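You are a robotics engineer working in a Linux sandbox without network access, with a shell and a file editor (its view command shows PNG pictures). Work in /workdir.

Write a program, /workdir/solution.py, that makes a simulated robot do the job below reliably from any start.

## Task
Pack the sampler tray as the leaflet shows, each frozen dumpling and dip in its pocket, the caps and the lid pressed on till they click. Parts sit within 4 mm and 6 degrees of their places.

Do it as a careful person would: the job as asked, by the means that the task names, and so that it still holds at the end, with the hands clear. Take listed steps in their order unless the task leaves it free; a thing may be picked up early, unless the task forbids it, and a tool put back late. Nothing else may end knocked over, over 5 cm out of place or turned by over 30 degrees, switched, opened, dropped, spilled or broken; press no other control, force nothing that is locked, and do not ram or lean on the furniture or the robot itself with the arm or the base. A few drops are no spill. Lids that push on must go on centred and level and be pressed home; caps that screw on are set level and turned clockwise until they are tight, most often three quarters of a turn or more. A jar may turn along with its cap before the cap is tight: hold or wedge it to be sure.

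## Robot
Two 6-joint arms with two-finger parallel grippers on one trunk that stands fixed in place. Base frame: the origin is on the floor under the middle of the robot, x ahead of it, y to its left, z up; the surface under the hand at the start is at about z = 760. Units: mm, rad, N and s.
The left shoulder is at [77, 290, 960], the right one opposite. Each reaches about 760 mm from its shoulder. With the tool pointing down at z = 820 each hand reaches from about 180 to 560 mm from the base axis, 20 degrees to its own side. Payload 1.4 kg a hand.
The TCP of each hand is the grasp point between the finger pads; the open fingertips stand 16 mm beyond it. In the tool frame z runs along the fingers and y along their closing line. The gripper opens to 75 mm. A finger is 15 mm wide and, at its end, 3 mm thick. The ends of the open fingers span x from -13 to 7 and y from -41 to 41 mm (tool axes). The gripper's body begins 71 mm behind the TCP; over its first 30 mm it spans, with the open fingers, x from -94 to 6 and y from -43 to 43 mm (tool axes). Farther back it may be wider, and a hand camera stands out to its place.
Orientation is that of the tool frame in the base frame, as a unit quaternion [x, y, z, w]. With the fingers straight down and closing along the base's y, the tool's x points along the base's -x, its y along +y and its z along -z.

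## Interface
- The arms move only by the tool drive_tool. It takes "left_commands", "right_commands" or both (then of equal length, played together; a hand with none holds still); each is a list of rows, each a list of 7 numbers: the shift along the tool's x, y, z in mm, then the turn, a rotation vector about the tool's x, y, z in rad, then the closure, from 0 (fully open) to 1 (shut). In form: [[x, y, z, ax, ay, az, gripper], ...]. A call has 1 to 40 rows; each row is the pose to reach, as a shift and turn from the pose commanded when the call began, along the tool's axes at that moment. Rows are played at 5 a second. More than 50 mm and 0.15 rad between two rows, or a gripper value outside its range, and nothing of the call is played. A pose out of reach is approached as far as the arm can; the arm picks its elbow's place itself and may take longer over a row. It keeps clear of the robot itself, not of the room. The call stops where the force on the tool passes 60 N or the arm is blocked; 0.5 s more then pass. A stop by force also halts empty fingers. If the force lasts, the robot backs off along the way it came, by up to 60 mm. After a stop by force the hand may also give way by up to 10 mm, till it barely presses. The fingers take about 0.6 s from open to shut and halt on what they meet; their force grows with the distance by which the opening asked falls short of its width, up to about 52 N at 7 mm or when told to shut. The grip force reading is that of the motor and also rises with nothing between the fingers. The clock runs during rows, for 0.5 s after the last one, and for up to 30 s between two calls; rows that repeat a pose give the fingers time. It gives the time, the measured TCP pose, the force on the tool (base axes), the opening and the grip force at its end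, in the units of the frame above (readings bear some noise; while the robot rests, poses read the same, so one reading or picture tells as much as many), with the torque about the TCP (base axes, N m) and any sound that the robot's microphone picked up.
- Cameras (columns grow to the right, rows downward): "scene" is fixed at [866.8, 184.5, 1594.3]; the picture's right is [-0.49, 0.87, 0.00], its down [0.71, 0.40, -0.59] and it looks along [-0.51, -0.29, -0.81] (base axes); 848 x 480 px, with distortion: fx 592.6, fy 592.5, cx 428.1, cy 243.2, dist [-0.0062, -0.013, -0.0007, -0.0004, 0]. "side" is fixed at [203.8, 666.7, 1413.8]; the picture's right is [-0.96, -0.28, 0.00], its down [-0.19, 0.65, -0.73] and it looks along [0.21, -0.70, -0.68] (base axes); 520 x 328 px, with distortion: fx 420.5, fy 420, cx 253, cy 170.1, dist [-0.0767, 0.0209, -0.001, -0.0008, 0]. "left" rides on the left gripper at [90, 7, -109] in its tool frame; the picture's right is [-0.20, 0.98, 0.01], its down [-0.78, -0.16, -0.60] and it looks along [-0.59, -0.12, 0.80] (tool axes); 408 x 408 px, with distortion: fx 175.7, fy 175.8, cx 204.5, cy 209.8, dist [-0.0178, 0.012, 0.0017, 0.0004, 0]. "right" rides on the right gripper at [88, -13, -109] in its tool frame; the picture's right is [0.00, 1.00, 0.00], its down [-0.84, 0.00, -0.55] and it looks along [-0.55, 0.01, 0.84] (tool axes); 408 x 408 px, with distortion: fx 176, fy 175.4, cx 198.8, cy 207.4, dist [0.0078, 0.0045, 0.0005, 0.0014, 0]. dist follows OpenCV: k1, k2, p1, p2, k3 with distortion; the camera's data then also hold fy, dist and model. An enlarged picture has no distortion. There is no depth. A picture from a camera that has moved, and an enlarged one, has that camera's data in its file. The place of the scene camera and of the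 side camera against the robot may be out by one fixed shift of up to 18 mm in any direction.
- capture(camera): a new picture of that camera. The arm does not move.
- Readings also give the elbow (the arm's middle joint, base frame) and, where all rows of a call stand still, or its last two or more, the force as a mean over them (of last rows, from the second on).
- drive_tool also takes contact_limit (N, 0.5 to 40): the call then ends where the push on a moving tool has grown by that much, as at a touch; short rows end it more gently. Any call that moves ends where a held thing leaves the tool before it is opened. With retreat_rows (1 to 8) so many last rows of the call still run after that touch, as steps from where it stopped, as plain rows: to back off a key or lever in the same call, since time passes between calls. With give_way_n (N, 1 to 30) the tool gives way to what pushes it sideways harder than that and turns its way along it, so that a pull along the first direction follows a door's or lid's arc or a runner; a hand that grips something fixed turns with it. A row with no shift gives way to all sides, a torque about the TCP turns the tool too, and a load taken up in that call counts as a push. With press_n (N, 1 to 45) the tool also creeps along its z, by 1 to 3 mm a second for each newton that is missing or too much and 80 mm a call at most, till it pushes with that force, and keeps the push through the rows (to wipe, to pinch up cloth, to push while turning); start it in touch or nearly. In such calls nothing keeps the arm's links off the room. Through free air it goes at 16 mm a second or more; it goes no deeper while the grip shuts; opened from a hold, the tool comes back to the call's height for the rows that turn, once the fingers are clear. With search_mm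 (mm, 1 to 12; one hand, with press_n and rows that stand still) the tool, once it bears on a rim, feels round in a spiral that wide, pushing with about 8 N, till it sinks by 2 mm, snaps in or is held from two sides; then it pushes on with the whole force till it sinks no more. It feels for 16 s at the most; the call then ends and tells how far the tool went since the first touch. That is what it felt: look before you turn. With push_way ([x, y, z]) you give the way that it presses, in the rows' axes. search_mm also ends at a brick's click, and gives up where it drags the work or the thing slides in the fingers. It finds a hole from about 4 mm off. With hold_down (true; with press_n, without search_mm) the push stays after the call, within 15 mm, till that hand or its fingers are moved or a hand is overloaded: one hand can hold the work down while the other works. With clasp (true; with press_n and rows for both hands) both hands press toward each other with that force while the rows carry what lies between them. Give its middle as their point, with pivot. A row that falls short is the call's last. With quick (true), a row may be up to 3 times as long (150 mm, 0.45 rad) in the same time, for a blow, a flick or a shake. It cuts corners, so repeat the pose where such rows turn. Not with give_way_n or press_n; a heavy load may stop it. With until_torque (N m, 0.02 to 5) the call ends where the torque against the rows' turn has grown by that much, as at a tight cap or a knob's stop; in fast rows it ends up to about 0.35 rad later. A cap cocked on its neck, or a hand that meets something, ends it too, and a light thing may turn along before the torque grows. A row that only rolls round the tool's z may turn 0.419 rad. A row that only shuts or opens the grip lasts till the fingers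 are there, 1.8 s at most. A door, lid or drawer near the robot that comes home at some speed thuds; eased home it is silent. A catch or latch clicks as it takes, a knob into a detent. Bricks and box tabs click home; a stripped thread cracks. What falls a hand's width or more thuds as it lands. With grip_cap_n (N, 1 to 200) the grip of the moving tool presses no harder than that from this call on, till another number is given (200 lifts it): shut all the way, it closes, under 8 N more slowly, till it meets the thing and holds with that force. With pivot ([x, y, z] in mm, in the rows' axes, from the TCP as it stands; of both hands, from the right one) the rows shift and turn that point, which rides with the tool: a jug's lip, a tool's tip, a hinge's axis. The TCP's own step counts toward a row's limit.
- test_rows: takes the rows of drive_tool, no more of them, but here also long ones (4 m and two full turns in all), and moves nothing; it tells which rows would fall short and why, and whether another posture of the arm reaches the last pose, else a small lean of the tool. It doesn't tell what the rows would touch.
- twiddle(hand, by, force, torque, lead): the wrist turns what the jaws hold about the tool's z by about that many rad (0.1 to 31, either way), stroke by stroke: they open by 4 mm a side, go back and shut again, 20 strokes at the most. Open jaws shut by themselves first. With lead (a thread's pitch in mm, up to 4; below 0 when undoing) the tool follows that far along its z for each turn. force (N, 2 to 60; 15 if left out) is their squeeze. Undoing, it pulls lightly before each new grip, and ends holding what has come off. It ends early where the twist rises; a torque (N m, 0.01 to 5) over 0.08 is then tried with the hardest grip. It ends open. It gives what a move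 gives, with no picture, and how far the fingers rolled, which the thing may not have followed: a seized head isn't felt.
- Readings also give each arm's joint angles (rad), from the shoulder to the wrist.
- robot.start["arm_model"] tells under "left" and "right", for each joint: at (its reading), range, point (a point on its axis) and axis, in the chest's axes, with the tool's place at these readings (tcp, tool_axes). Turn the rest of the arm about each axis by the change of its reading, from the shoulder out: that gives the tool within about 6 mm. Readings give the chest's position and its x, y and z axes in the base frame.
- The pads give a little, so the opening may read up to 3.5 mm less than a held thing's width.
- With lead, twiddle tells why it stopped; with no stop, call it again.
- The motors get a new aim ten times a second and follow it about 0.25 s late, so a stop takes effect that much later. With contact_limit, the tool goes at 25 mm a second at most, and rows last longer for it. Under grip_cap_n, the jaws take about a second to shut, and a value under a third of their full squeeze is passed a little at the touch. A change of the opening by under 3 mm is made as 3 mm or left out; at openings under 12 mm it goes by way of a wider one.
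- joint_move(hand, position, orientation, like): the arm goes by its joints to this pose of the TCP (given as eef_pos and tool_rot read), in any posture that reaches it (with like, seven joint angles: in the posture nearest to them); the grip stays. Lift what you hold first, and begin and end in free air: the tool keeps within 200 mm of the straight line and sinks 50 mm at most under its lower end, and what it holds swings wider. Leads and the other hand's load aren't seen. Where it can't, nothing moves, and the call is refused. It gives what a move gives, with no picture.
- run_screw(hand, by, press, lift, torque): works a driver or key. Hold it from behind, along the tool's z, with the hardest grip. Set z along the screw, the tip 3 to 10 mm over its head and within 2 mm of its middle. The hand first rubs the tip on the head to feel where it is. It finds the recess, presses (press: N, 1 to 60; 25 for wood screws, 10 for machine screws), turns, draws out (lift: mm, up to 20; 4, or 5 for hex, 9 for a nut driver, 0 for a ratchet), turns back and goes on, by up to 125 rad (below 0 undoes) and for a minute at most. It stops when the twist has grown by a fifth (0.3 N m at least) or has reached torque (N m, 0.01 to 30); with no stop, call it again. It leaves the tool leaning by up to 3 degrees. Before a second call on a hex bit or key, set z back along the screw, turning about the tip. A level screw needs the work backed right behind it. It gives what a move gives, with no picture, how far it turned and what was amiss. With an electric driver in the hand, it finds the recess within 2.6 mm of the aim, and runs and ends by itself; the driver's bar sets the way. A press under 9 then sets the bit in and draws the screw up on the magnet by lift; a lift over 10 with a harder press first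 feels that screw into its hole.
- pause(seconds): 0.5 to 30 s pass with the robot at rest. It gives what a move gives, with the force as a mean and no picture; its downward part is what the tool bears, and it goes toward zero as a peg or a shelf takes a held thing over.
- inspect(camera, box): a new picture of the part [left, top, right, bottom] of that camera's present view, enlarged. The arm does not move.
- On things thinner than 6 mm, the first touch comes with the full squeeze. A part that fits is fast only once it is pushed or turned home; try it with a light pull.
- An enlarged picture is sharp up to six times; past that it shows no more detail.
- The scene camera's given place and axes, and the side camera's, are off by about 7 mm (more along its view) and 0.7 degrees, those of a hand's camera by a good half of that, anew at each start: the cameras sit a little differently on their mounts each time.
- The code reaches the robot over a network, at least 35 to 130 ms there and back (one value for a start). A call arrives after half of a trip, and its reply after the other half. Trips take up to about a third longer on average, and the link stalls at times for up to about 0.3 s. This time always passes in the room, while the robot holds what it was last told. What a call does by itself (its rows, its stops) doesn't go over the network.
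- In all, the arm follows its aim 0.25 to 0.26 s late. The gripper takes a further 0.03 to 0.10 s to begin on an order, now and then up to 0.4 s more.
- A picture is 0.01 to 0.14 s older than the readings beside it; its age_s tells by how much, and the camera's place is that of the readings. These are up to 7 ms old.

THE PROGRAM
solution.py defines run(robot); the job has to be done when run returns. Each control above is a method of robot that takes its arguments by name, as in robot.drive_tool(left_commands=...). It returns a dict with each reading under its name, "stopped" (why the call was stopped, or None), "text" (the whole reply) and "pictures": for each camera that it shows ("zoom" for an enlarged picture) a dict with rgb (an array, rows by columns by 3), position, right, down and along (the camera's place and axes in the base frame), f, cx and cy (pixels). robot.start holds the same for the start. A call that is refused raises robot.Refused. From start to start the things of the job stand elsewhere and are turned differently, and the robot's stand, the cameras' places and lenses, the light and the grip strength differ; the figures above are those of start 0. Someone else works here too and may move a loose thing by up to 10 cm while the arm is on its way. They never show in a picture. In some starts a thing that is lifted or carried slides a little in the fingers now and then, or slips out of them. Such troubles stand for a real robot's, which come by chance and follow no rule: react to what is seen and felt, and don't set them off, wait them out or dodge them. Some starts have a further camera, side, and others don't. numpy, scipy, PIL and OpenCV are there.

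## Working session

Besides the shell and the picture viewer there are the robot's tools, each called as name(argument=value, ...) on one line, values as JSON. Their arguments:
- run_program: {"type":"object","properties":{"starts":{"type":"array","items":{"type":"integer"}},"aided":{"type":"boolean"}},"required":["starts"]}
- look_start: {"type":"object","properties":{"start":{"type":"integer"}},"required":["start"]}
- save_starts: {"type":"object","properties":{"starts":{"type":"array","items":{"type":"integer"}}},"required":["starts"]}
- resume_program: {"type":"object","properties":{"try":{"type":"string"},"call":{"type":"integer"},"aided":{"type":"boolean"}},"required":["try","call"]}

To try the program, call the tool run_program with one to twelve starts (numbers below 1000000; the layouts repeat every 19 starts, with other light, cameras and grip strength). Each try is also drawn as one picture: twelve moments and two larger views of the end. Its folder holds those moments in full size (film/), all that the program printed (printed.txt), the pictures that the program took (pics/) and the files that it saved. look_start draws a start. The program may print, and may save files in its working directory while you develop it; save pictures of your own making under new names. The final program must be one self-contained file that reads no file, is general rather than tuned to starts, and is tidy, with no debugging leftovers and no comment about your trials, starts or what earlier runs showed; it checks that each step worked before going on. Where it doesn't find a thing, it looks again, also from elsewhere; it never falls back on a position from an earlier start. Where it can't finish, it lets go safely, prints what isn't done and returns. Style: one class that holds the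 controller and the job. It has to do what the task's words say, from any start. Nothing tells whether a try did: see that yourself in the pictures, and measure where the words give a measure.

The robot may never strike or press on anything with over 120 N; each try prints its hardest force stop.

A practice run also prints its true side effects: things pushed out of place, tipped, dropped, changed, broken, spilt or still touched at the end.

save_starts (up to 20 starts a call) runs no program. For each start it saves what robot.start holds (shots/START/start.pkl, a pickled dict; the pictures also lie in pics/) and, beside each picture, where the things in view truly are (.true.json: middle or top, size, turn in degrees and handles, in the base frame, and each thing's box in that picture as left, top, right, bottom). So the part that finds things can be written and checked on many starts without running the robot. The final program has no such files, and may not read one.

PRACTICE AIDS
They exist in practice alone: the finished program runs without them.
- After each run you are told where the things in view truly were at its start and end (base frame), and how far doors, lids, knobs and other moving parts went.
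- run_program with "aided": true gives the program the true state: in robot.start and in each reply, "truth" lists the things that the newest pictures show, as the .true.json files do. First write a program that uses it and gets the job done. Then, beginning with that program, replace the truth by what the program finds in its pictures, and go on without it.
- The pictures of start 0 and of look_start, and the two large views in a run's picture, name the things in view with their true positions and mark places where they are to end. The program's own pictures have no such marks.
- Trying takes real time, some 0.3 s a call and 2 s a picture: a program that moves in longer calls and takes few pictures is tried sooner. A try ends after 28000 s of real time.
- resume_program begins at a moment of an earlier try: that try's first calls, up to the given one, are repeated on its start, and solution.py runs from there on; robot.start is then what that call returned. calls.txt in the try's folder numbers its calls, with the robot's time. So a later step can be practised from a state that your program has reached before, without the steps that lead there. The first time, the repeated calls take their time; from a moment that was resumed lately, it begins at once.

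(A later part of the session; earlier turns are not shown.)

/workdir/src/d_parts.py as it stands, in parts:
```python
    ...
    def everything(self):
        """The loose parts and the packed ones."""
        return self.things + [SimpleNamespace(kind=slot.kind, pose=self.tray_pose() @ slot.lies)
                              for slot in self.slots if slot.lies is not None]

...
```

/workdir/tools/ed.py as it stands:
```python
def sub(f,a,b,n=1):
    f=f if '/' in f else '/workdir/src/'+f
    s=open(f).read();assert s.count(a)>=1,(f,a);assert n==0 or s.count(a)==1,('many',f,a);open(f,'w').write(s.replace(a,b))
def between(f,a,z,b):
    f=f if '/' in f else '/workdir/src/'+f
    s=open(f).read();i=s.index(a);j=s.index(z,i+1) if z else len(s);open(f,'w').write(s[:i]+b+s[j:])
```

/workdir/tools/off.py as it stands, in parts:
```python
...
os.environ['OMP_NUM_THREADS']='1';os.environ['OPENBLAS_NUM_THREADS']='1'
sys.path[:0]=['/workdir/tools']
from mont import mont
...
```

```bash
cd /workdir && python - <<'E'
import sys;sys.path.insert(0,'/workdir/tools')
from ed import *
sub('d_parts.py','SimpleNamespace(kind=slot.kind, pose=','SimpleNamespace(kind=slot.kind, colour=slot.colour, pose=')
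E
for s in 48 53 55 56; do echo "== $s"; grep -a -E "fingers|leaflet" runs/014_start$s/notes.txt | cut -c1-100; grep -a -m1 STEP runs/014_start$s/notes.txt; grep -a -c TEXT runs/014_start$s/notes.txt; done; echo; grep -a -A40 -m1 STEP runs/014_start48/notes.txt | grep -a -v '^    [ ~^]' | cut -c1-190 | head -34
```

```text
== 48
2 #2     fingers sup 1.00 shown 1.00 sur 1.2 [-2.6 -2.7  2.9 -0.1 -0.1  0. ] 
8 #5     fingers sup 1.00 shown 1.00 sur 2.3 [ 4.  -0.7 -8.1  0.   0.2 -0. ] 
56 #40 leaflet ['white', 'green', 'purple', 'red'] ['white', 'white', 'white', 'green', 'green', 'gr
20
== 53
3 #2     fingers sup 0.95 shown 1.00 sur 1.3 [ 2.8 -0.3 -2.4  0.3  0.2 -0.1] 
10 #5     fingers sup 1.00 shown 1.00 sur 0.8 [-2.2  0.1 -1.   0.2  0.1  0.1] 
57 #36 leaflet [None, 'green', 'purple', 'red'] ['green', 'green', 'green', 'purple', 'purple', 'pur
60 #44 leaflet ['white', 'green', 'purple', 'red'] ['white', 'white', 'white', 'green', 'green', 'gr
246 #162 STEP 0 white dumpling
0
== 55
3 #2     fingers sup 0.96 shown 1.00 sur 0.8 [ 0.9  2.4  0.1 -0.1  0.2 -0.1] 
9 #5     fingers sup 1.00 shown 1.00 sur 1.1 [1.5 1.4 1.  0.2 0.3 0. ] 
48 #36 leaflet ['white', 'green', 'purple', 'red'] ['white', 'white', 'white', 'green', 'green', 'gr
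316 #212 STEP 0 white dumpling
1
== 56
3 #2     fingers sup 1.00 shown 1.00 sur 1.4 [-3.4 -3.  -0.7  0.2  0.2 -0.1] 
9 #5     fingers sup 1.00 shown 1.00 sur 1.8 [ 0.6 -0.3 -6.9 -0.2  0.1 -0. ] 
50 #38 leaflet ['white', 'green', 'purple', 'red'] ['white', 'white', 'white', 'green', 'green', 'gr
378 #247 STEP 0 white dumpling
0
```

```bash
cd /workdir && for s in 53 56; do echo "== $s"; grep -a -B9 -m1 SETBACK runs/014_start$s/notes.txt | cut -c1-170; done; echo == 55; grep -a -A75 -m1 "STEP 11" runs/014_start55/notes.txt | grep -a '^[0-9]' | cut -c1-150
```

```text
== 53
299 #191     held_whitedumpling sup 0.91 shown 0.58 sur 0.8 [-0.1  0.3  0.2  0.1 -0.4  0.7] sc 0.00 fit-true [ 0.2 -0.8 -2.1] yaw 1 tilt 0
301 #193     tray sup 0.94 shown 0.34 sur 1.1 [ 0.4 -0.5 -0.4 -0.  -0.2 -0.1] 
301 #193     held_whitedumpling sup 0.91 shown 0.58 sur 0.5 [-0.   0.   0.2  0.2 -0.1  0. ] sc 0.00 fit-true [-0.6 -0.5 -1.9] yaw 0 tilt 0
308 #200     settle 7 [ 0.3  2.2  1.9 -0.1 -0.5  0.1] 
309 #201 lower 0 [-1.2  -2.29  4.39 -0.75  0.01 -0.1 ] [-0.2, 0.5, -0.6] 26.9
310 #202 lower 2 [ 0.22 -0.99  0.31 -0.09 -0.21 -0.06] [0.8, 0.1, 0.2] 26.9
313 #205     tray sup 0.91 shown 0.56 sur 1.2 [-0.3  0.2 -0.7 -0.  -0.  -0. ] 
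313 #205     check_slot_whitedumpling sup 1.00 shown 0.93 sur 0.8 [ 1.6  1.4 -0.  -0.  -0.1 -4.7] sc 1.12 fit-true [ 0.7 -1.7  0. ] yaw 0 tilt 0
313 #205 check white dumpling 1.0 [ 1.63  1.44 -0.01 -0.01 -0.08 -4.74]
313 #205 SETBACK
== 56
378 #247     locate_whitecap sup 0.98 shown 1.00 sur 0.8 [-0.2  0.6  0.4 -0.2  0.   0. ] sc 1.03 fit-true [-0.3 -1.   1.4] yaw 0 tilt 0
378 #247     gather_whitecap sup 0.72 shown 1.00 sur 0.3 [-2.8  2.1 -0.1 -0.  -0.  -0. ] sc 0.61 fit-true [-21.3 -59.5   0.9] yaw 0 tilt 0
378 #247 STEP 0 white dumpling
378 #247 MOVE right [420.  62. 757.] yaw -0 lean 0 pitch 12 cost 0.8 to slot
382 #249     confirm_whitedumpling sup 0.80 shown 1.00 sur 2.1 [ 7.3  2.   6.   0.   0.  -0.8] sc 0.86 fit-true [-0.3  6.  -2.8] yaw -1 tilt 0
385 #251     settle 1 [-0.2 -0.2 -0.3  0.2 -0.1 -0. ] 
385 #252     confirm_whitedumpling sup 0.92 shown 1.00 sur 1.7 [-4.5 -0.8  4.9  0.  -0.   1.5] sc 0.85 fit-true [0.4 1.4 2.1] yaw 1 tilt 0
391 #258     settle 5 [ 0.3  0.8 -0.7 -0.3  0.5 -0.1] 
391 #259     confirm_whitedumpling sup 0.80 shown 1.00 sur 1.1 [ 2.7 -0.3 -3.1 -0.   0.   1.4] sc 0.69 fit-true [ 0.7  4.1 -1.1] yaw 2 tilt 0
391 #259 SETBACK
== 55
681 #521 STEP 11 white cap
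681 #521 MOVE right [ 314. -248.  762.] yaw -0 lean 0 pitch 6 cost 0.0 to slot
684 #523     confirm_whitecap sup 1.00 shown 1.00 sur 0.6 [ 0.1  1.   0.9 -0.1 -0.   0. ] sc 1.12 fit-true [-1.3 -1.6  0.5] yaw -0 tilt 0
686 #524     settle 0 [-1.   0.3 -0.7  0.1  0.1  0.1] 
686 #525     confirm_whitecap sup 0.95 shown 1.00 sur 0.6 [-0.5  0.3 -0.2 -0.2 -0.   0. ] sc 1.07 fit-true [-1.9 -1.5  0.3] yaw -0 tilt 0
687 #526     settle 0 [ 0.5  0.5 -0.1 -0.1 -0.  -0.2] 
687 #527     confirm_whitecap sup 0.93 shown 1.00 sur 0.7 [ 0.  -0.  -0.3 -0.2 -0.2  0. ] sc 1.02 fit-true [-1.9 -1.4 -0.1] yaw -0 tilt 0
690 #528 gripped 36.6 37.34429110944574 [ 1.15 -0.74  1.07 -0.   -0.   -0.  ]
692 #530     held_whitecap sup 1.00 shown 0.65 sur 0.8 [ 0.3  0.5  0.1 -0.5 -0.4  0. ] sc 0.00 fit-true [-1.1 -1.1  0.6] yaw -0 tilt 0
695 #532     tray sup 0.82 shown 0.18 sur 0.6 [ 0.5  0.3 -0.1  0.  -0.1 -0. ] 
695 #532     held_whitecap sup 0.97 shown 0.65 sur 0.2 [-0.1  0.1 -0.   0.   0.2  0. ] sc 0.00 fit-true [-0.1  0.3 -0.2] yaw -0 tilt 0
696 #534     tray sup 0.74 shown 0.18 sur 0.9 [ 0.6  0.6 -0.2  0.  -0.  -0. ] 
696 #534     held_whitecap sup 0.97 shown 0.65 sur 0.1 [-0.  -0.   0.  -0.  -0.1  0. ] sc 0.00 fit-true [-0.2  0.6  0.4] yaw -0 tilt 0
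701 #538     settle 4 [ 0.4 -0.1  1.  -0.3  0.3  0.3] 
702 #539 lower 0 [ 0.85 -1.44  2.12 -0.05 -0.15  0.19] [-2.2, -0.2, 1.2] 36.6
703 #540 lower 2 [ 0.38 -0.41 -0.13  0.14 -0.25 -0.2 ] [-0.3, 0.5, 0.6] 36.6
706 #543     tray sup 0.75 shown 0.19 sur 0.5 [ 0.2 -0.4 -0.1 -0.  -0.  -0.1] 
706 #543     check_slot_whitecap sup 0.97 shown 1.00 sur 0.7 [0.4 1.3 0.2 0.5 0.  0. ] sc 0.96 fit-true [-0.6 -0.3  0. ] yaw 0 tilt 0
706 #543 check white cap 0.97 [0.39 1.31 0.2  0.49 0.02 0.  ]
706 #543 STEP 11 white cap
714 #547     settle 1 [ 0.3  0.2  0.4 -0.1  0.1 -0.2] 
716 #549 press 6 [ 0.17  0.32 -0.86] [-0.2, -0.5, 3.6] False
717 #550 TEXT None ['heard: snap'] ['heard']
717 #550 press 12 [-0.13 -0.   -3.63] [-0.8, -0.5, 9.2] True
722 #554     tray sup 0.33 shown 0.13 sur 18.1 [-16.1   0.8  -1.1  -0.4  -0.2   0.1] 
722 #554 STEP 12 white cap
722 #554 MOVE right [264. -19. 760.] yaw -0 lean 0 pitch 6 cost 0.0 to slot
725 #556     confirm_whitecap sup 1.00 shown 1.00 sur 1.4 [ 2.5  2.4  3.8 -0.  -0.1 -0. ] sc 0.80 fit-true [-0.5  3.5  1.5] yaw -0 tilt 0
726 #557     settle 0 [ 0.1 -1.   0.4 -0.2  0.   0.4] 
726 #558     confirm_whitecap sup 0.92 shown 1.00 sur 0.8 [ 0.3  0.8 -1.6  0.2 -0.1  0. ] sc 0.61 fit-true [-1.   4.2 -0.1] yaw -0 tilt 0
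729 #560     settle 1 [-0.2  0.2 -0.1 -0.2 -0.3  0.1] 
729 #561     confirm_whitecap sup 0.85 shown 1.00 sur 1.5 [-0.5  0.   1.7  0.  -0.4 -0. ] sc 0.62 fit-true [-1.2  3.8  1.6] yaw -0 tilt 0
731 #562 gripped 37.0 37.34604082790647 [-0.67 -0.23  1.64 -0.    0.   -0.  ]
733 #564     held_whitecap sup 0.98 shown 0.68 sur 0.9 [-0.1  0.1  0.1  0.6 -0.7 -0. ] sc 0.00 fit-true [-0.7  2.2  2.1] yaw -0 tilt 0
736 #566     tray sup 0.65 shown 0.19 sur 0.8 [-0.  -0.3 -0.3 -0.1 -0.   0.2] 
736 #566     held_whitecap sup 0.97 shown 0.63 sur 0.1 [-0.   0.1 -0.   0.   0.  -0. ] sc 0.00 fit-true [-1.1  0.7 -0.2] yaw -0 tilt 0
737 #568     tray sup 0.66 shown 0.16 sur 0.8 [-0.4 -0.7 -0.1 -0.1  0.  -0. ] 
737 #568     held_whitecap sup 1.00 shown 0.63 sur 0.1 [ 0. -0. -0. -0. -0. -0.] sc 0.00 fit-true [-1.2  0.3 -0.1] yaw -0 tilt 0
740 #570     settle 2 [-0.3 -0.3  0.5 -0.1  0.3  0. ] 
741 #571 lower 0 [ 2.52  0.21  3.77  0.16 -0.23 -0.14] [0.8, -0.3, 2.9] 37.0
742 #572 lower 2 [ 2.85  0.17  2.8   0.17 -0.38 -0.01] [-0.4, 1.0, 4.0] 37.0
744 #573 lower 5 [ 2.86  0.34  1.94  0.19 -0.48 -0.24] [0.1, 0.6, 4.7] 36.9
745 #575     tray sup 0.65 shown 0.16 sur 0.9 [ 0.2 -0.4  0.2  0.   0.  -0.2] 
745 #575     held_whitecap sup 0.90 shown 0.65 sur 2.7 [-1.2 -0.3 -0.3 -0.   2.5  0. ] sc 0.00 fit-true [-1.6 -0.1  3.7] yaw -0 tilt 10
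748 #578     settle 3 [ 0.3 -0.3  0.6 -0.4  0.4  0.2] 
749 #579 lower 0 [ 1.26 -0.14  2.15  0.26 -0.15 -0.35] [-0.1, 0.2, 2.8] 36.9
750 #580 lower 2 [ 1.31 -0.21  2.14  0.01 -0.18  0.04] [-0.9, 1.0, 2.5] 36.9
752 #581 lower 5 [ 1.58  0.46  1.02  0.17 -0.38 -0.25] [-0.3, -1.5, 6.9] 37.0
754 #584     tray sup 0.65 shown 0.17 sur 3.8 [ 3.8 -0.4 -0.1  0.  -0.2 -0.1] 
754 #584     check_slot_whitecap sup 0.97 shown 1.00 sur 1.3 [-4.5  0.8  0.3  0.5 -0.  -0. ] sc 1.08 fit-true [-0.8  4.6  0.1] yaw 0 tilt 0
754 #584 check white cap 0.97 [-4.45  0.75  0.26  0.48 -0.05 -0.  ]
754 #584 SETBACK
754 #584 STEP 12 white cap
758 #586     gather_whitecap sup 0.63 shown 1.00 sur 1.1 [-1.2 -0.5  3.2 -0.  -0.1  0. ] sc 0.91 fit-true [  9.6   3.  -22.8] yaw 0 tilt 0
758 #586 Traceback (most recent call last):
```

```bash
cd /workdir && ls && wc -l src/*.py dev/*.py tools/*.py && cat tools/mk.sh && cat src/a_head.py src/b_shapes.py
```

```text
dev
leaflet_rect.png
pics
runs
shots
solution.py
src
start0
tools
view
   225 src/a_head.py
   119 src/b_shapes.py
   370 src/c_sight.py
   175 src/d_parts.py
   244 src/e_motion.py
   308 src/f_job.py
    86 dev/base.py
    30 dev/exp1.py
    21 dev/exp2.py
    29 dev/exp3.py
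    37 dev/exp4.py
     5 dev/full.py
    73 dev/spy.py
    91 dev/x1.py
    22 dev/x2.py
    17 dev/x3.py
    23 dev/x4.py
     6 tools/ed.py
    26 tools/kin0.py
    25 tools/kinfit.py
    42 tools/kinfit2.py
     9 tools/lg.py
     8 tools/mkwhite.py
    15 tools/mont.py
    49 tools/off.py
    30 tools/reach.py
    21 tools/t_br.py
    15 tools/t_cal.py
    16 tools/t_close.py
    25 tools/t_col.py
    19 tools/t_joint.py
    29 tools/t_lay.py
    13 tools/t_leaf.py
    32 tools/t_model.py
    27 tools/t_plan.py
     8 tools/t_plate.py
    13 tools/t_plate2.py
    10 tools/t_ramp.py
    43 tools/t_shape.py
    34 tools/t_spot.py
    12 tools/t_tip.py
    13 tools/t_tip2.py
    20 tools/t_tip3.py
    26 tools/t_tip4.py
     6 tools/t_tip5.py
     7 tools/t_w2.py
    13 tools/t_w3.py
    30 tools/t_w4.py
    10 tools/t_white.py
    17 tools/t_z.py
    19 tools/tips.py
    93 tools/trayfit.py
    16 tools/trayfit2.py
  2672 total
cd /workdir; if [ "$1" = final ]; then cat src/*.py > solution.py; else cat src/[a-y]_*.py dev/spy.py dev/$1.py > solution.py; fi; python -c "import solution"
"""Pack the dumpling sampler tray as its leaflet shows.

The arms' readings are some degrees off, so the program first calibrates both arms and their
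cameras against the edges of the sampler tray. Every part is then found by its outline, looked
at again just before it is gripped, measured in the hand, set down and checked where it lies.
Units are mm, rad, N and s; poses are 4 x 4 matrices.
"""
from itertools import product
from types import SimpleNamespace

import cv2
import numpy as np
from numpy.lib.stride_tricks import sliding_window_view
from scipy.linalg import block_diag
from scipy.spatial import Delaunay
from scipy.spatial.transform import Rotation

DEG = np.pi / 180
SIDE = {"left": 1.0, "right": -1.0}
OTHER = {"left": "right", "right": "left"}
JOINT_MIN = np.array([-1.4, -1.46, 0.55, -1.47, 0.6, -1.99])
JOINT_MAX = np.array([1.4, 1.99, 2.9, 1.47, 2.55, 1.99])
JOINT_STIFFNESS = np.array([80, 80, 80, 10, 10, 10]) * 1000.0
DEAD_BAND = np.array([0.25, 0.78, 0.65, 0.52, 0.52, 0.42]) * DEG
JOINT_JERK = np.array([0.04, 0.06, 0.12, 0.06, 0.06, 0.06]) * DEG
FINGERS_DOWN = np.diag([-1.0, 1.0, -1.0, 1.0])
WRIST_TO_TCP = np.array([-43.96, 0.0, -166.3])
LINK_MASSES = [(1, (0, 0, 132), 1.4), (2, (130, 0, 50), 1.0), (3, (0, 0, -50), 0.45),
               (4, (0, 0, -10), 0.4), (5, (0, 0, -80), 0.6)]

# The calibration state: the tray's x, y, top z, yaw and scale, then for each arm six joint
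# offsets, sags and backlashes, the step of its camera on the bracket and the shift of its shoulder.
ARM_STATE = {"left": slice(5, 32), "right": slice(32, 59)}

# The sampler tray at scale 1, from the middle of its top; +x is the end with the round pockets.
LONG_POCKETS = [(x, y) for y in (43.9, 0.0, -43.9) for x in (-85.05, -23.58, 37.89)]
ROUND_POCKETS = [(93.55, 31.2), (93.55, -31.2)]
POCKET_DEPTH, LEDGE_DEPTH, TRAY_HEIGHT = 6.5, 7.3, 11.7
CAP_SEAT, LID_SEAT = 15.0, -6.0
STEEL_FLOOR = 4.0
CELL = 80
PATIENCE = 9
SURE, LIKELY = 0.7, 0.5

# The leaflet's layout, leftward and upward from the foot of its panel FROM ABOVE: three dark figures and its border,
# the icons of the four steps that fill the tray, the two pots as seen from their icon, and the panel's middle.
LEAFLET_LEAN = 30 * DEG
LEAFLET_FIGURES = [[(54.2, 76.0), (54.2, 11.2), (-54.2, 11.2), (-54.2, 76.0)],
                   [(169.8, 74.0), (180.6, 28.0), (85.4, 12.0), (74.2, 58.8)],
                   [(291.8, 232.8), (303.0, 191.2), (217.8, 176.4), (207.0, 218.8)],
                   [(327.4, 284.8), (-71.0, 284.8), (-71.0, 0.0), (327.4, 0.0)]]
STEP_ICONS = np.array([(74.0, 247.8), (-53.0, 247.8), (201.4, 163.8), (74.0, 163.8)])
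DRAWN_POTS = np.array([(51.4, -28.6), (55.4, -46.2)])
PLAN_MIDDLE, PLAN_SCALE = np.array([0.0, 43.6]), np.array([-0.436, 0.44])

# Hue (degrees) and saturation of the things' colours.
COLOURS = {"white": (40, 0.06), "green": (93, 0.4), "purple": (285, 0.3),
           "red": (6, 0.8), "yellow": (48, 0.7), "teal": (178, 0.5)}


def shift(x=0.0, y=0.0, z=0.0):
    """A pure translation; arrays give a stack of poses."""
    place = np.stack(np.broadcast_arrays(x, y, z), -1)
    pose = np.tile(np.eye(4), place.shape[:-1] + (1, 1))
    pose[..., :3, 3] = place
    return pose


def turn(axis, angle):
    """A pure rotation about axis 0, 1 or 2; an array gives a stack of poses."""
    i, j = (axis + 1) % 3, (axis + 2) % 3
    pose = np.zeros(np.shape(angle) + (4, 4))
    pose[..., axis, axis] = pose[..., 3, 3] = 1
    pose[..., i, i] = pose[..., j, j] = np.cos(angle)
    pose[..., j, i] = np.sin(angle)
    pose[..., i, j] = -pose[..., j, i]
    return pose


def nudge(step):
    """The pose for a step: a shift and a rotation vector."""
    pose = shift(*step[:3])
    pose[:3, :3] = cv2.Rodrigues(np.array(step[3:], float))[0]
    return pose


def step_between(start, end):
    """The step, in the axes of start, that leads from one pose to another."""
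    move = np.linalg.solve(start, end)
    return np.r_[move[:3, 3], Rotation.from_matrix(move[:3, :3]).as_rotvec()]


def carry(pose, points):
    """Points given in a pose's frame, in the outer frame; a stack of poses gives a stack of point sets."""
    return np.asarray(points, float) @ np.swapaxes(pose[..., :3, :3], -1, -2) + (pose[:3, 3] if pose.ndim == 2 else pose[:, None, :3, 3])


def heading(pose):
    return np.arctan2(pose[1, 0], pose[0, 0])


def unit(vectors):
    return vectors / (np.linalg.norm(vectors, axis=-1, keepdims=True) + 1e-9)


def slopes(function, at, size=1e-5):
    """The Jacobian of a vector function by differences."""
    base = function(at)
    return np.array([function(at + size * e) - base for e in np.eye(len(at))]).T / size


def link_poses(hand, q):
    """The frames of the six links and, last, of the tool."""
    side = SIDE[hand]
    frames = [shift(60, 300 * side, 960) @ turn(2, -side * q[0])]
    for link in (shift(20) @ turn(1, q[1]),
                 shift(z=264) @ turn(1, q[2] - np.pi / 2),
                 shift(245, 0, 60) @ turn(1, q[3] - np.pi / 2),
                 shift(z=-74.04) @ turn(0, side * (q[4] - np.pi / 2)),
                 turn(2, side * q[5]),
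                 shift(*WRIST_TO_TCP) @ FINGERS_DOWN):
        frames.append(frames[-1] @ link)
    return frames


def joints_for(hand, tool):
    """Joint angles for a tool pose or a stack of them; NaN where the arm is too short."""
    side = SIDE[hand]
    palm = tool @ FINGERS_DOWN
    wrist = tool[..., :3, 3] - palm[..., :3, :3] @ WRIST_TO_TCP - (60, 300 * side, 960)
    swing = np.arctan2(wrist[..., 1], wrist[..., 0])
    local = turn(2, -swing) @ palm
    pitch = np.arctan2(local[..., 0, 2], local[..., 2, 2])
    lean = np.arcsin(np.clip(-local[..., 1, 2], -1, 1))
    roll = np.arctan2(local[..., 1, 0], local[..., 1, 1])
    out = np.hypot(wrist[..., 0], wrist[..., 1]) - 20 + 74.04 * np.sin(pitch)
    up = wrist[..., 2] + 74.04 * np.cos(pitch)
    fore = np.hypot(245, 60)
    cosine = (out ** 2 + up ** 2 - 264 ** 2 - fore ** 2) / (2 * 264 * fore)
    bend = np.arccos(np.where(np.abs(cosine) <= 1, cosine, np.nan))
    lift = np.arctan2(out, up) - np.arctan2(fore * np.sin(bend), 264 + fore * cosine)
    elbow = bend + np.arctan2(60, 245)
    return np.stack([-side * swing, lift, elbow, pitch - lift - elbow + np.pi,
                     np.pi / 2 + side * lean, side * roll], -1)


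def joint_axes(hand, frames):
    side = SIDE[hand]
    return np.array([sign * frame[:3, axis] for frame, axis, sign
                     in zip(frames, (2, 1, 1, 1, 0, 2), (-side, 1, 1, 1, side, side))])


def arm_jacobian(hand, q):
    """How the tool steps, in its own axes, for a turn of each joint."""
    *frames, tool = link_poses(hand, q)
    axes = joint_axes(hand, frames)
    levers = tool[:3, 3] - np.array(frames)[:, :3, 3]
    return np.c_[np.cross(axes, levers) @ tool[:3, :3], axes @ tool[:3, :3]].T


def weight_torques(hand, q):
    """The torques (N m) that the arm's own weight puts on its joints."""
    frames = link_poses(hand, q)[:6]
    axes, torques = joint_axes(hand, frames), np.zeros(6)
    for link, middle, mass in LINK_MASSES:
        levers = carry(frames[link], middle) - np.array(frames)[:, :3, 3]
        about = (np.cross(levers, (0, 0, -9.81e-3 * mass)) * axes).sum(1)
        torques[:link + 1] += about[:link + 1]
    return torques


def hand_pose(place, yaw, pitch=0.0, lean=0.0):
    """A tool pose whose camera looks along yaw; pitch tips the fingers that way."""
    return shift(*place) @ turn(2, yaw) @ turn(0, lean) @ turn(1, -pitch) @ FINGERS_DOWN


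def rounded_box(half_x, half_y, radius, spacing):
    """Points on a rounded rectangle at z = 0, with their outward normals."""
    points, normals = [], []
    arc = int(np.ceil(radius * np.pi / 2 / spacing))
    inner = np.array([half_x - radius, half_y - radius, 0])
    for angle in (np.arange(4 * arc) + 0.5) * np.pi / 2 / max(arc, 1):
        normals.append(np.array([np.cos(angle), np.sin(angle), 0]))
        points.append(np.sign(normals[-1]) * inner + radius * normals[-1])
    for axis, sign in product((0, 1), (1, -1)):
        count = int(2 * inner[1 - axis] / spacing + 0.5)
        for along in (2 * np.arange(count) + 1) / max(count, 1) - 1:
            normals.append(sign * np.eye(3)[axis])
            points.append(normals[-1] * (inner + radius) + along * inner * np.eye(3)[1 - axis])
    return np.array(points), np.array(normals)


def corners(xs, ys, zs):
    return np.array(list(product(xs, ys, zs)), float)


def project(view, points):
    """Pixels of base-frame points in a view."""
    local = (np.asarray(points, float) - view.eye[:3, 3]) @ view.eye[:3, :3]
    return view.f * local[..., :2] / np.maximum(local[..., 2:], 1) + view.centre


def cast(view, pixels, height):
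    """Where the rays through pixels meet a level plane."""
    flat = (pixels - view.centre) / view.f
    rays = np.c_[flat, np.ones(len(flat))] @ view.eye[:3, :3].T
    return view.eye[:3, 3] + rays * (height - view.eye[2, 3]) / np.minimum(rays[:, 2:], -0.01)


def sample(image, pixels):
    """Interpolated image values at an array of pixels; zero outside."""
    grid = pixels.astype(np.float32).reshape(len(pixels), -1, 2)
    return cv2.remap(image, grid, None, cv2.INTER_LINEAR).reshape(pixels.shape[:-1] + image.shape[2:])


def blur(image, size):
    return cv2.GaussianBlur(image, (0, 0), size)


def either_way(vectors):
    """Plane vectors extended so that their dot product is also high when they point opposite ways."""
    x, y = np.moveaxis(vectors, -1, 0)
    return np.stack([0.6 * x, 0.6 * y, x * x - y * y, 2 * x * y], -1)


def tray_edges():
    """Points and tangents of the tray's edges, their walls' normals and the view they need."""
    edges = []

    def add(ring, middle, z, wall, darker, slant=0.12):
        points, normals = ring
        edges.append(np.c_[points + (*middle, z), darker * np.cross((0, 0, 1), normals),
                           wall * normals, np.full(len(points), slant)])

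    for ring, middles in ((rounded_box(27.7, 14.85, 8.85, 7), LONG_POCKETS),
                          (rounded_box(17.55, 17.55, 17.55, 5), ROUND_POCKETS)):
        for middle in middles:
            add(ring, middle, 0, -1, -1)
            add(ring, middle, -POCKET_DEPTH, -1, 1)
    top, foot = rounded_box(121.1, 70.3, 0, 8), rounded_box(125.5, 74.8, 0, 8)
    add(top, (0, 0), 0, 1, 1)
    add(top, (0, 0), 0, -1, -1, 0.8)
    add(top, (0, 0), -LEDGE_DEPTH, 1, -1)
    add(foot, (0, 0), -LEDGE_DEPTH, 1, 1)
    add(foot, (0, 0), -TRAY_HEIGHT, 1, -1)
    return np.split(np.vstack(edges), (3, 6, 9), axis=1)


def hand_blocks(gap):
    """Convex blocks that make up the gripper, in the tool frame; the fingertips come first."""
    def section(side, back, front, thick, z):
        return corners((back, front), side * (gap / 2 + np.array([0, thick])), [z])

    tip, middle, root = (-7, 5.5, 3, 16), (-28, 6, 7.6, -12), (-68, 6, 28, -71)
    blocks = [np.r_[section(side, *low), section(side, *high)]
              for low, high in ((tip, middle), (middle, root)) for side in (1, -1)]
    return blocks + [corners((-94, 8), (-65, 65), (-67, -101))]


def hand_points(gap):
    """Points all over the fingers, and over the rest of the hand with its camera and its wrist."""
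    blocks = hand_blocks(gap) + [corners((68, 105), (-28, 28), (-88, -128)), corners((-140, -10), (-35, 35), (-135, -200))]
    filled = [np.unique(((block + block[:, None]) / 2).reshape(-1, 3), axis=0) for block in blocks]
    return np.vstack(filled[:2]), np.vstack(filled[2:])


def silhouette(cloud, eye, count=60):
    """Points and tangents along the outline of a convex cloud, as seen from a place."""
    rays = cloud - eye
    ahead = unit(rays.mean(0))
    across = unit(np.cross(ahead, np.eye(3)[np.argmin(np.abs(ahead))]))
    flat = rays @ np.c_[across, np.cross(ahead, across)] / (rays @ ahead)[:, None]
    hull = cv2.convexHull(flat.astype(np.float32), clockwise=True, returnPoints=False).ravel()
    hull = np.r_[hull, hull[0]]
    run = np.r_[0, np.cumsum(np.linalg.norm(np.diff(flat[hull], axis=0), axis=1))]
    at = np.interp((np.arange(count) + 0.5) * run[-1] / count, run, np.arange(len(hull)))
    start, end = cloud[hull[at.astype(int)]], cloud[hull[at.astype(int) + 1]]
    return start + (at % 1)[:, None] * (end - start), end - start


def lathe(rings, squareness=2.0):
    """A cloud of level ovals, each given as height, half length and half width."""
    circle = np.c_[np.cos(np.arange(40) * 9 * DEG), np.sin(np.arange(40) * 9 * DEG)]
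    oval = np.sign(circle) * np.abs(circle) ** (2 / squareness)
    return np.vstack([np.c_[oval * halves, np.full(40, z)] for z, *halves in rings])


def dumpling_cloud():
    levels = np.sin(np.linspace(0, 1.45, 8))
    belly = [(14.7 * (1 - u), *np.array([26.0, 13.8]) * (1 - u ** 2.6) ** (1 / 2.6)) for u in levels]
    crest = [(14.7 + 16.5 * u, 26.0 * (1 - u * u) ** 0.5, 13.8 * (1 - u * u) ** 1.35) for u in levels[1:]]
    return lathe(belly + crest, 1.83)


def on_leaflet(spots):
    """Spots on the leaning sheet as points in the leaflet's level frame."""
    return carry(turn(1, LEAFLET_LEAN), np.c_[np.zeros(len(spots)), spots])


def line_outline(lines):
    """An outline that runs along chains of corners and is the same from everywhere."""
    points, tangents = [], []
    for ends in lines:
        for start, end in zip(ends, ends[1:]):
            for point in np.linspace(start, end, 5 + int(1.2 * np.linalg.norm(end - start) ** 0.5))[1:-1]:
                points.append(point)
                tangents.append(start - end)
    return lambda eye: (np.array(points), np.array(tangents))


def leaflet_outline(figures):
    return line_outline(on_leaflet(figure + figure[:1]) for figure in figures)


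def part_kind(size, **traits):
    """A kind of part, with points round its foot and round its top."""
    ring = rounded_box(*size[:2], size[1] if size[1] < 30 else 1, max(size[1] / 2, 12))[0]
    return SimpleNamespace(size=size, body=np.r_[ring, ring + (0, 0, size[2])], **traits)


TRAY_EDGES = tray_edges()

# The corners of an open finger's outline in its hand's camera, in the tool frame.
FINGER = np.array([(6, 51.8, -28), (6, 45.05, -11.85), (5.7, 40.2, 16), (4.85, 37.8, 16), (-7.3, 37.8, 15.8), (-29.9, 37.8, -15)])
FINGERS = [FINGER, FINGER[::-1] * (1, -1, 1)]

# The robot's plate and the feet of its arms, with the margin that it keeps from them: pose, half sizes and height.
ROBOT_BODY = [(shift(), (165, 450, 855))] + [(shift(60, 300 * side), (64, 60, 1000)) for side in SIDE.values()]

# For each kind of part at scale 1, from the middle of its foot: the cloud whose outline shows, half its length and
# width and its height, the turns that leave it the same, the height at which it is gripped, the lowest height of a
# fingertip, its width there for each turn of the hand, the squeeze that it gets and how far it sinks into its seat.
DUMPLING = part_kind(name="dumpling", cloud=dumpling_cloud(), size=(26.3, 13.6, 30.3), turns=2,
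                           waist=14.7, low=7.5, widths={0: 27.0}, squeeze=6, sink=6.5)
POT = part_kind(name="pot", cloud=lathe([(0, 14), (1.4, 16.7), (20, 16.7), (26, 15.3), (27.3, 14)]),
                      size=(16.7, 16.7, 27.3), turns=18, waist=17.0, low=11.0, widths={0: 33.2}, squeeze=12, sink=6.5)
CAP = part_kind(name="cap", cloud=lathe([(9.6, 18.7)]), size=(18.7, 18.7, 10.3), turns=18,
                      waist=7.0, low=2.5, widths={0: 37.2}, squeeze=10, sink=7.0)
LID = part_kind(name="lid", cloud=(corners((-26.8, 26.8), (-5.5, 5.5), (43, 60.4))[:, None]
                                         + 2 * unit(corners(*[(-1, 0, 1)] * 3))).reshape(-1, 3),
                      size=(124.6, 74.0, 62.4), turns=2, waist=54.0, low=45.5, widths={0: 15.2, 90: 57.5}, squeeze=30,
                      sink=7.3)
```

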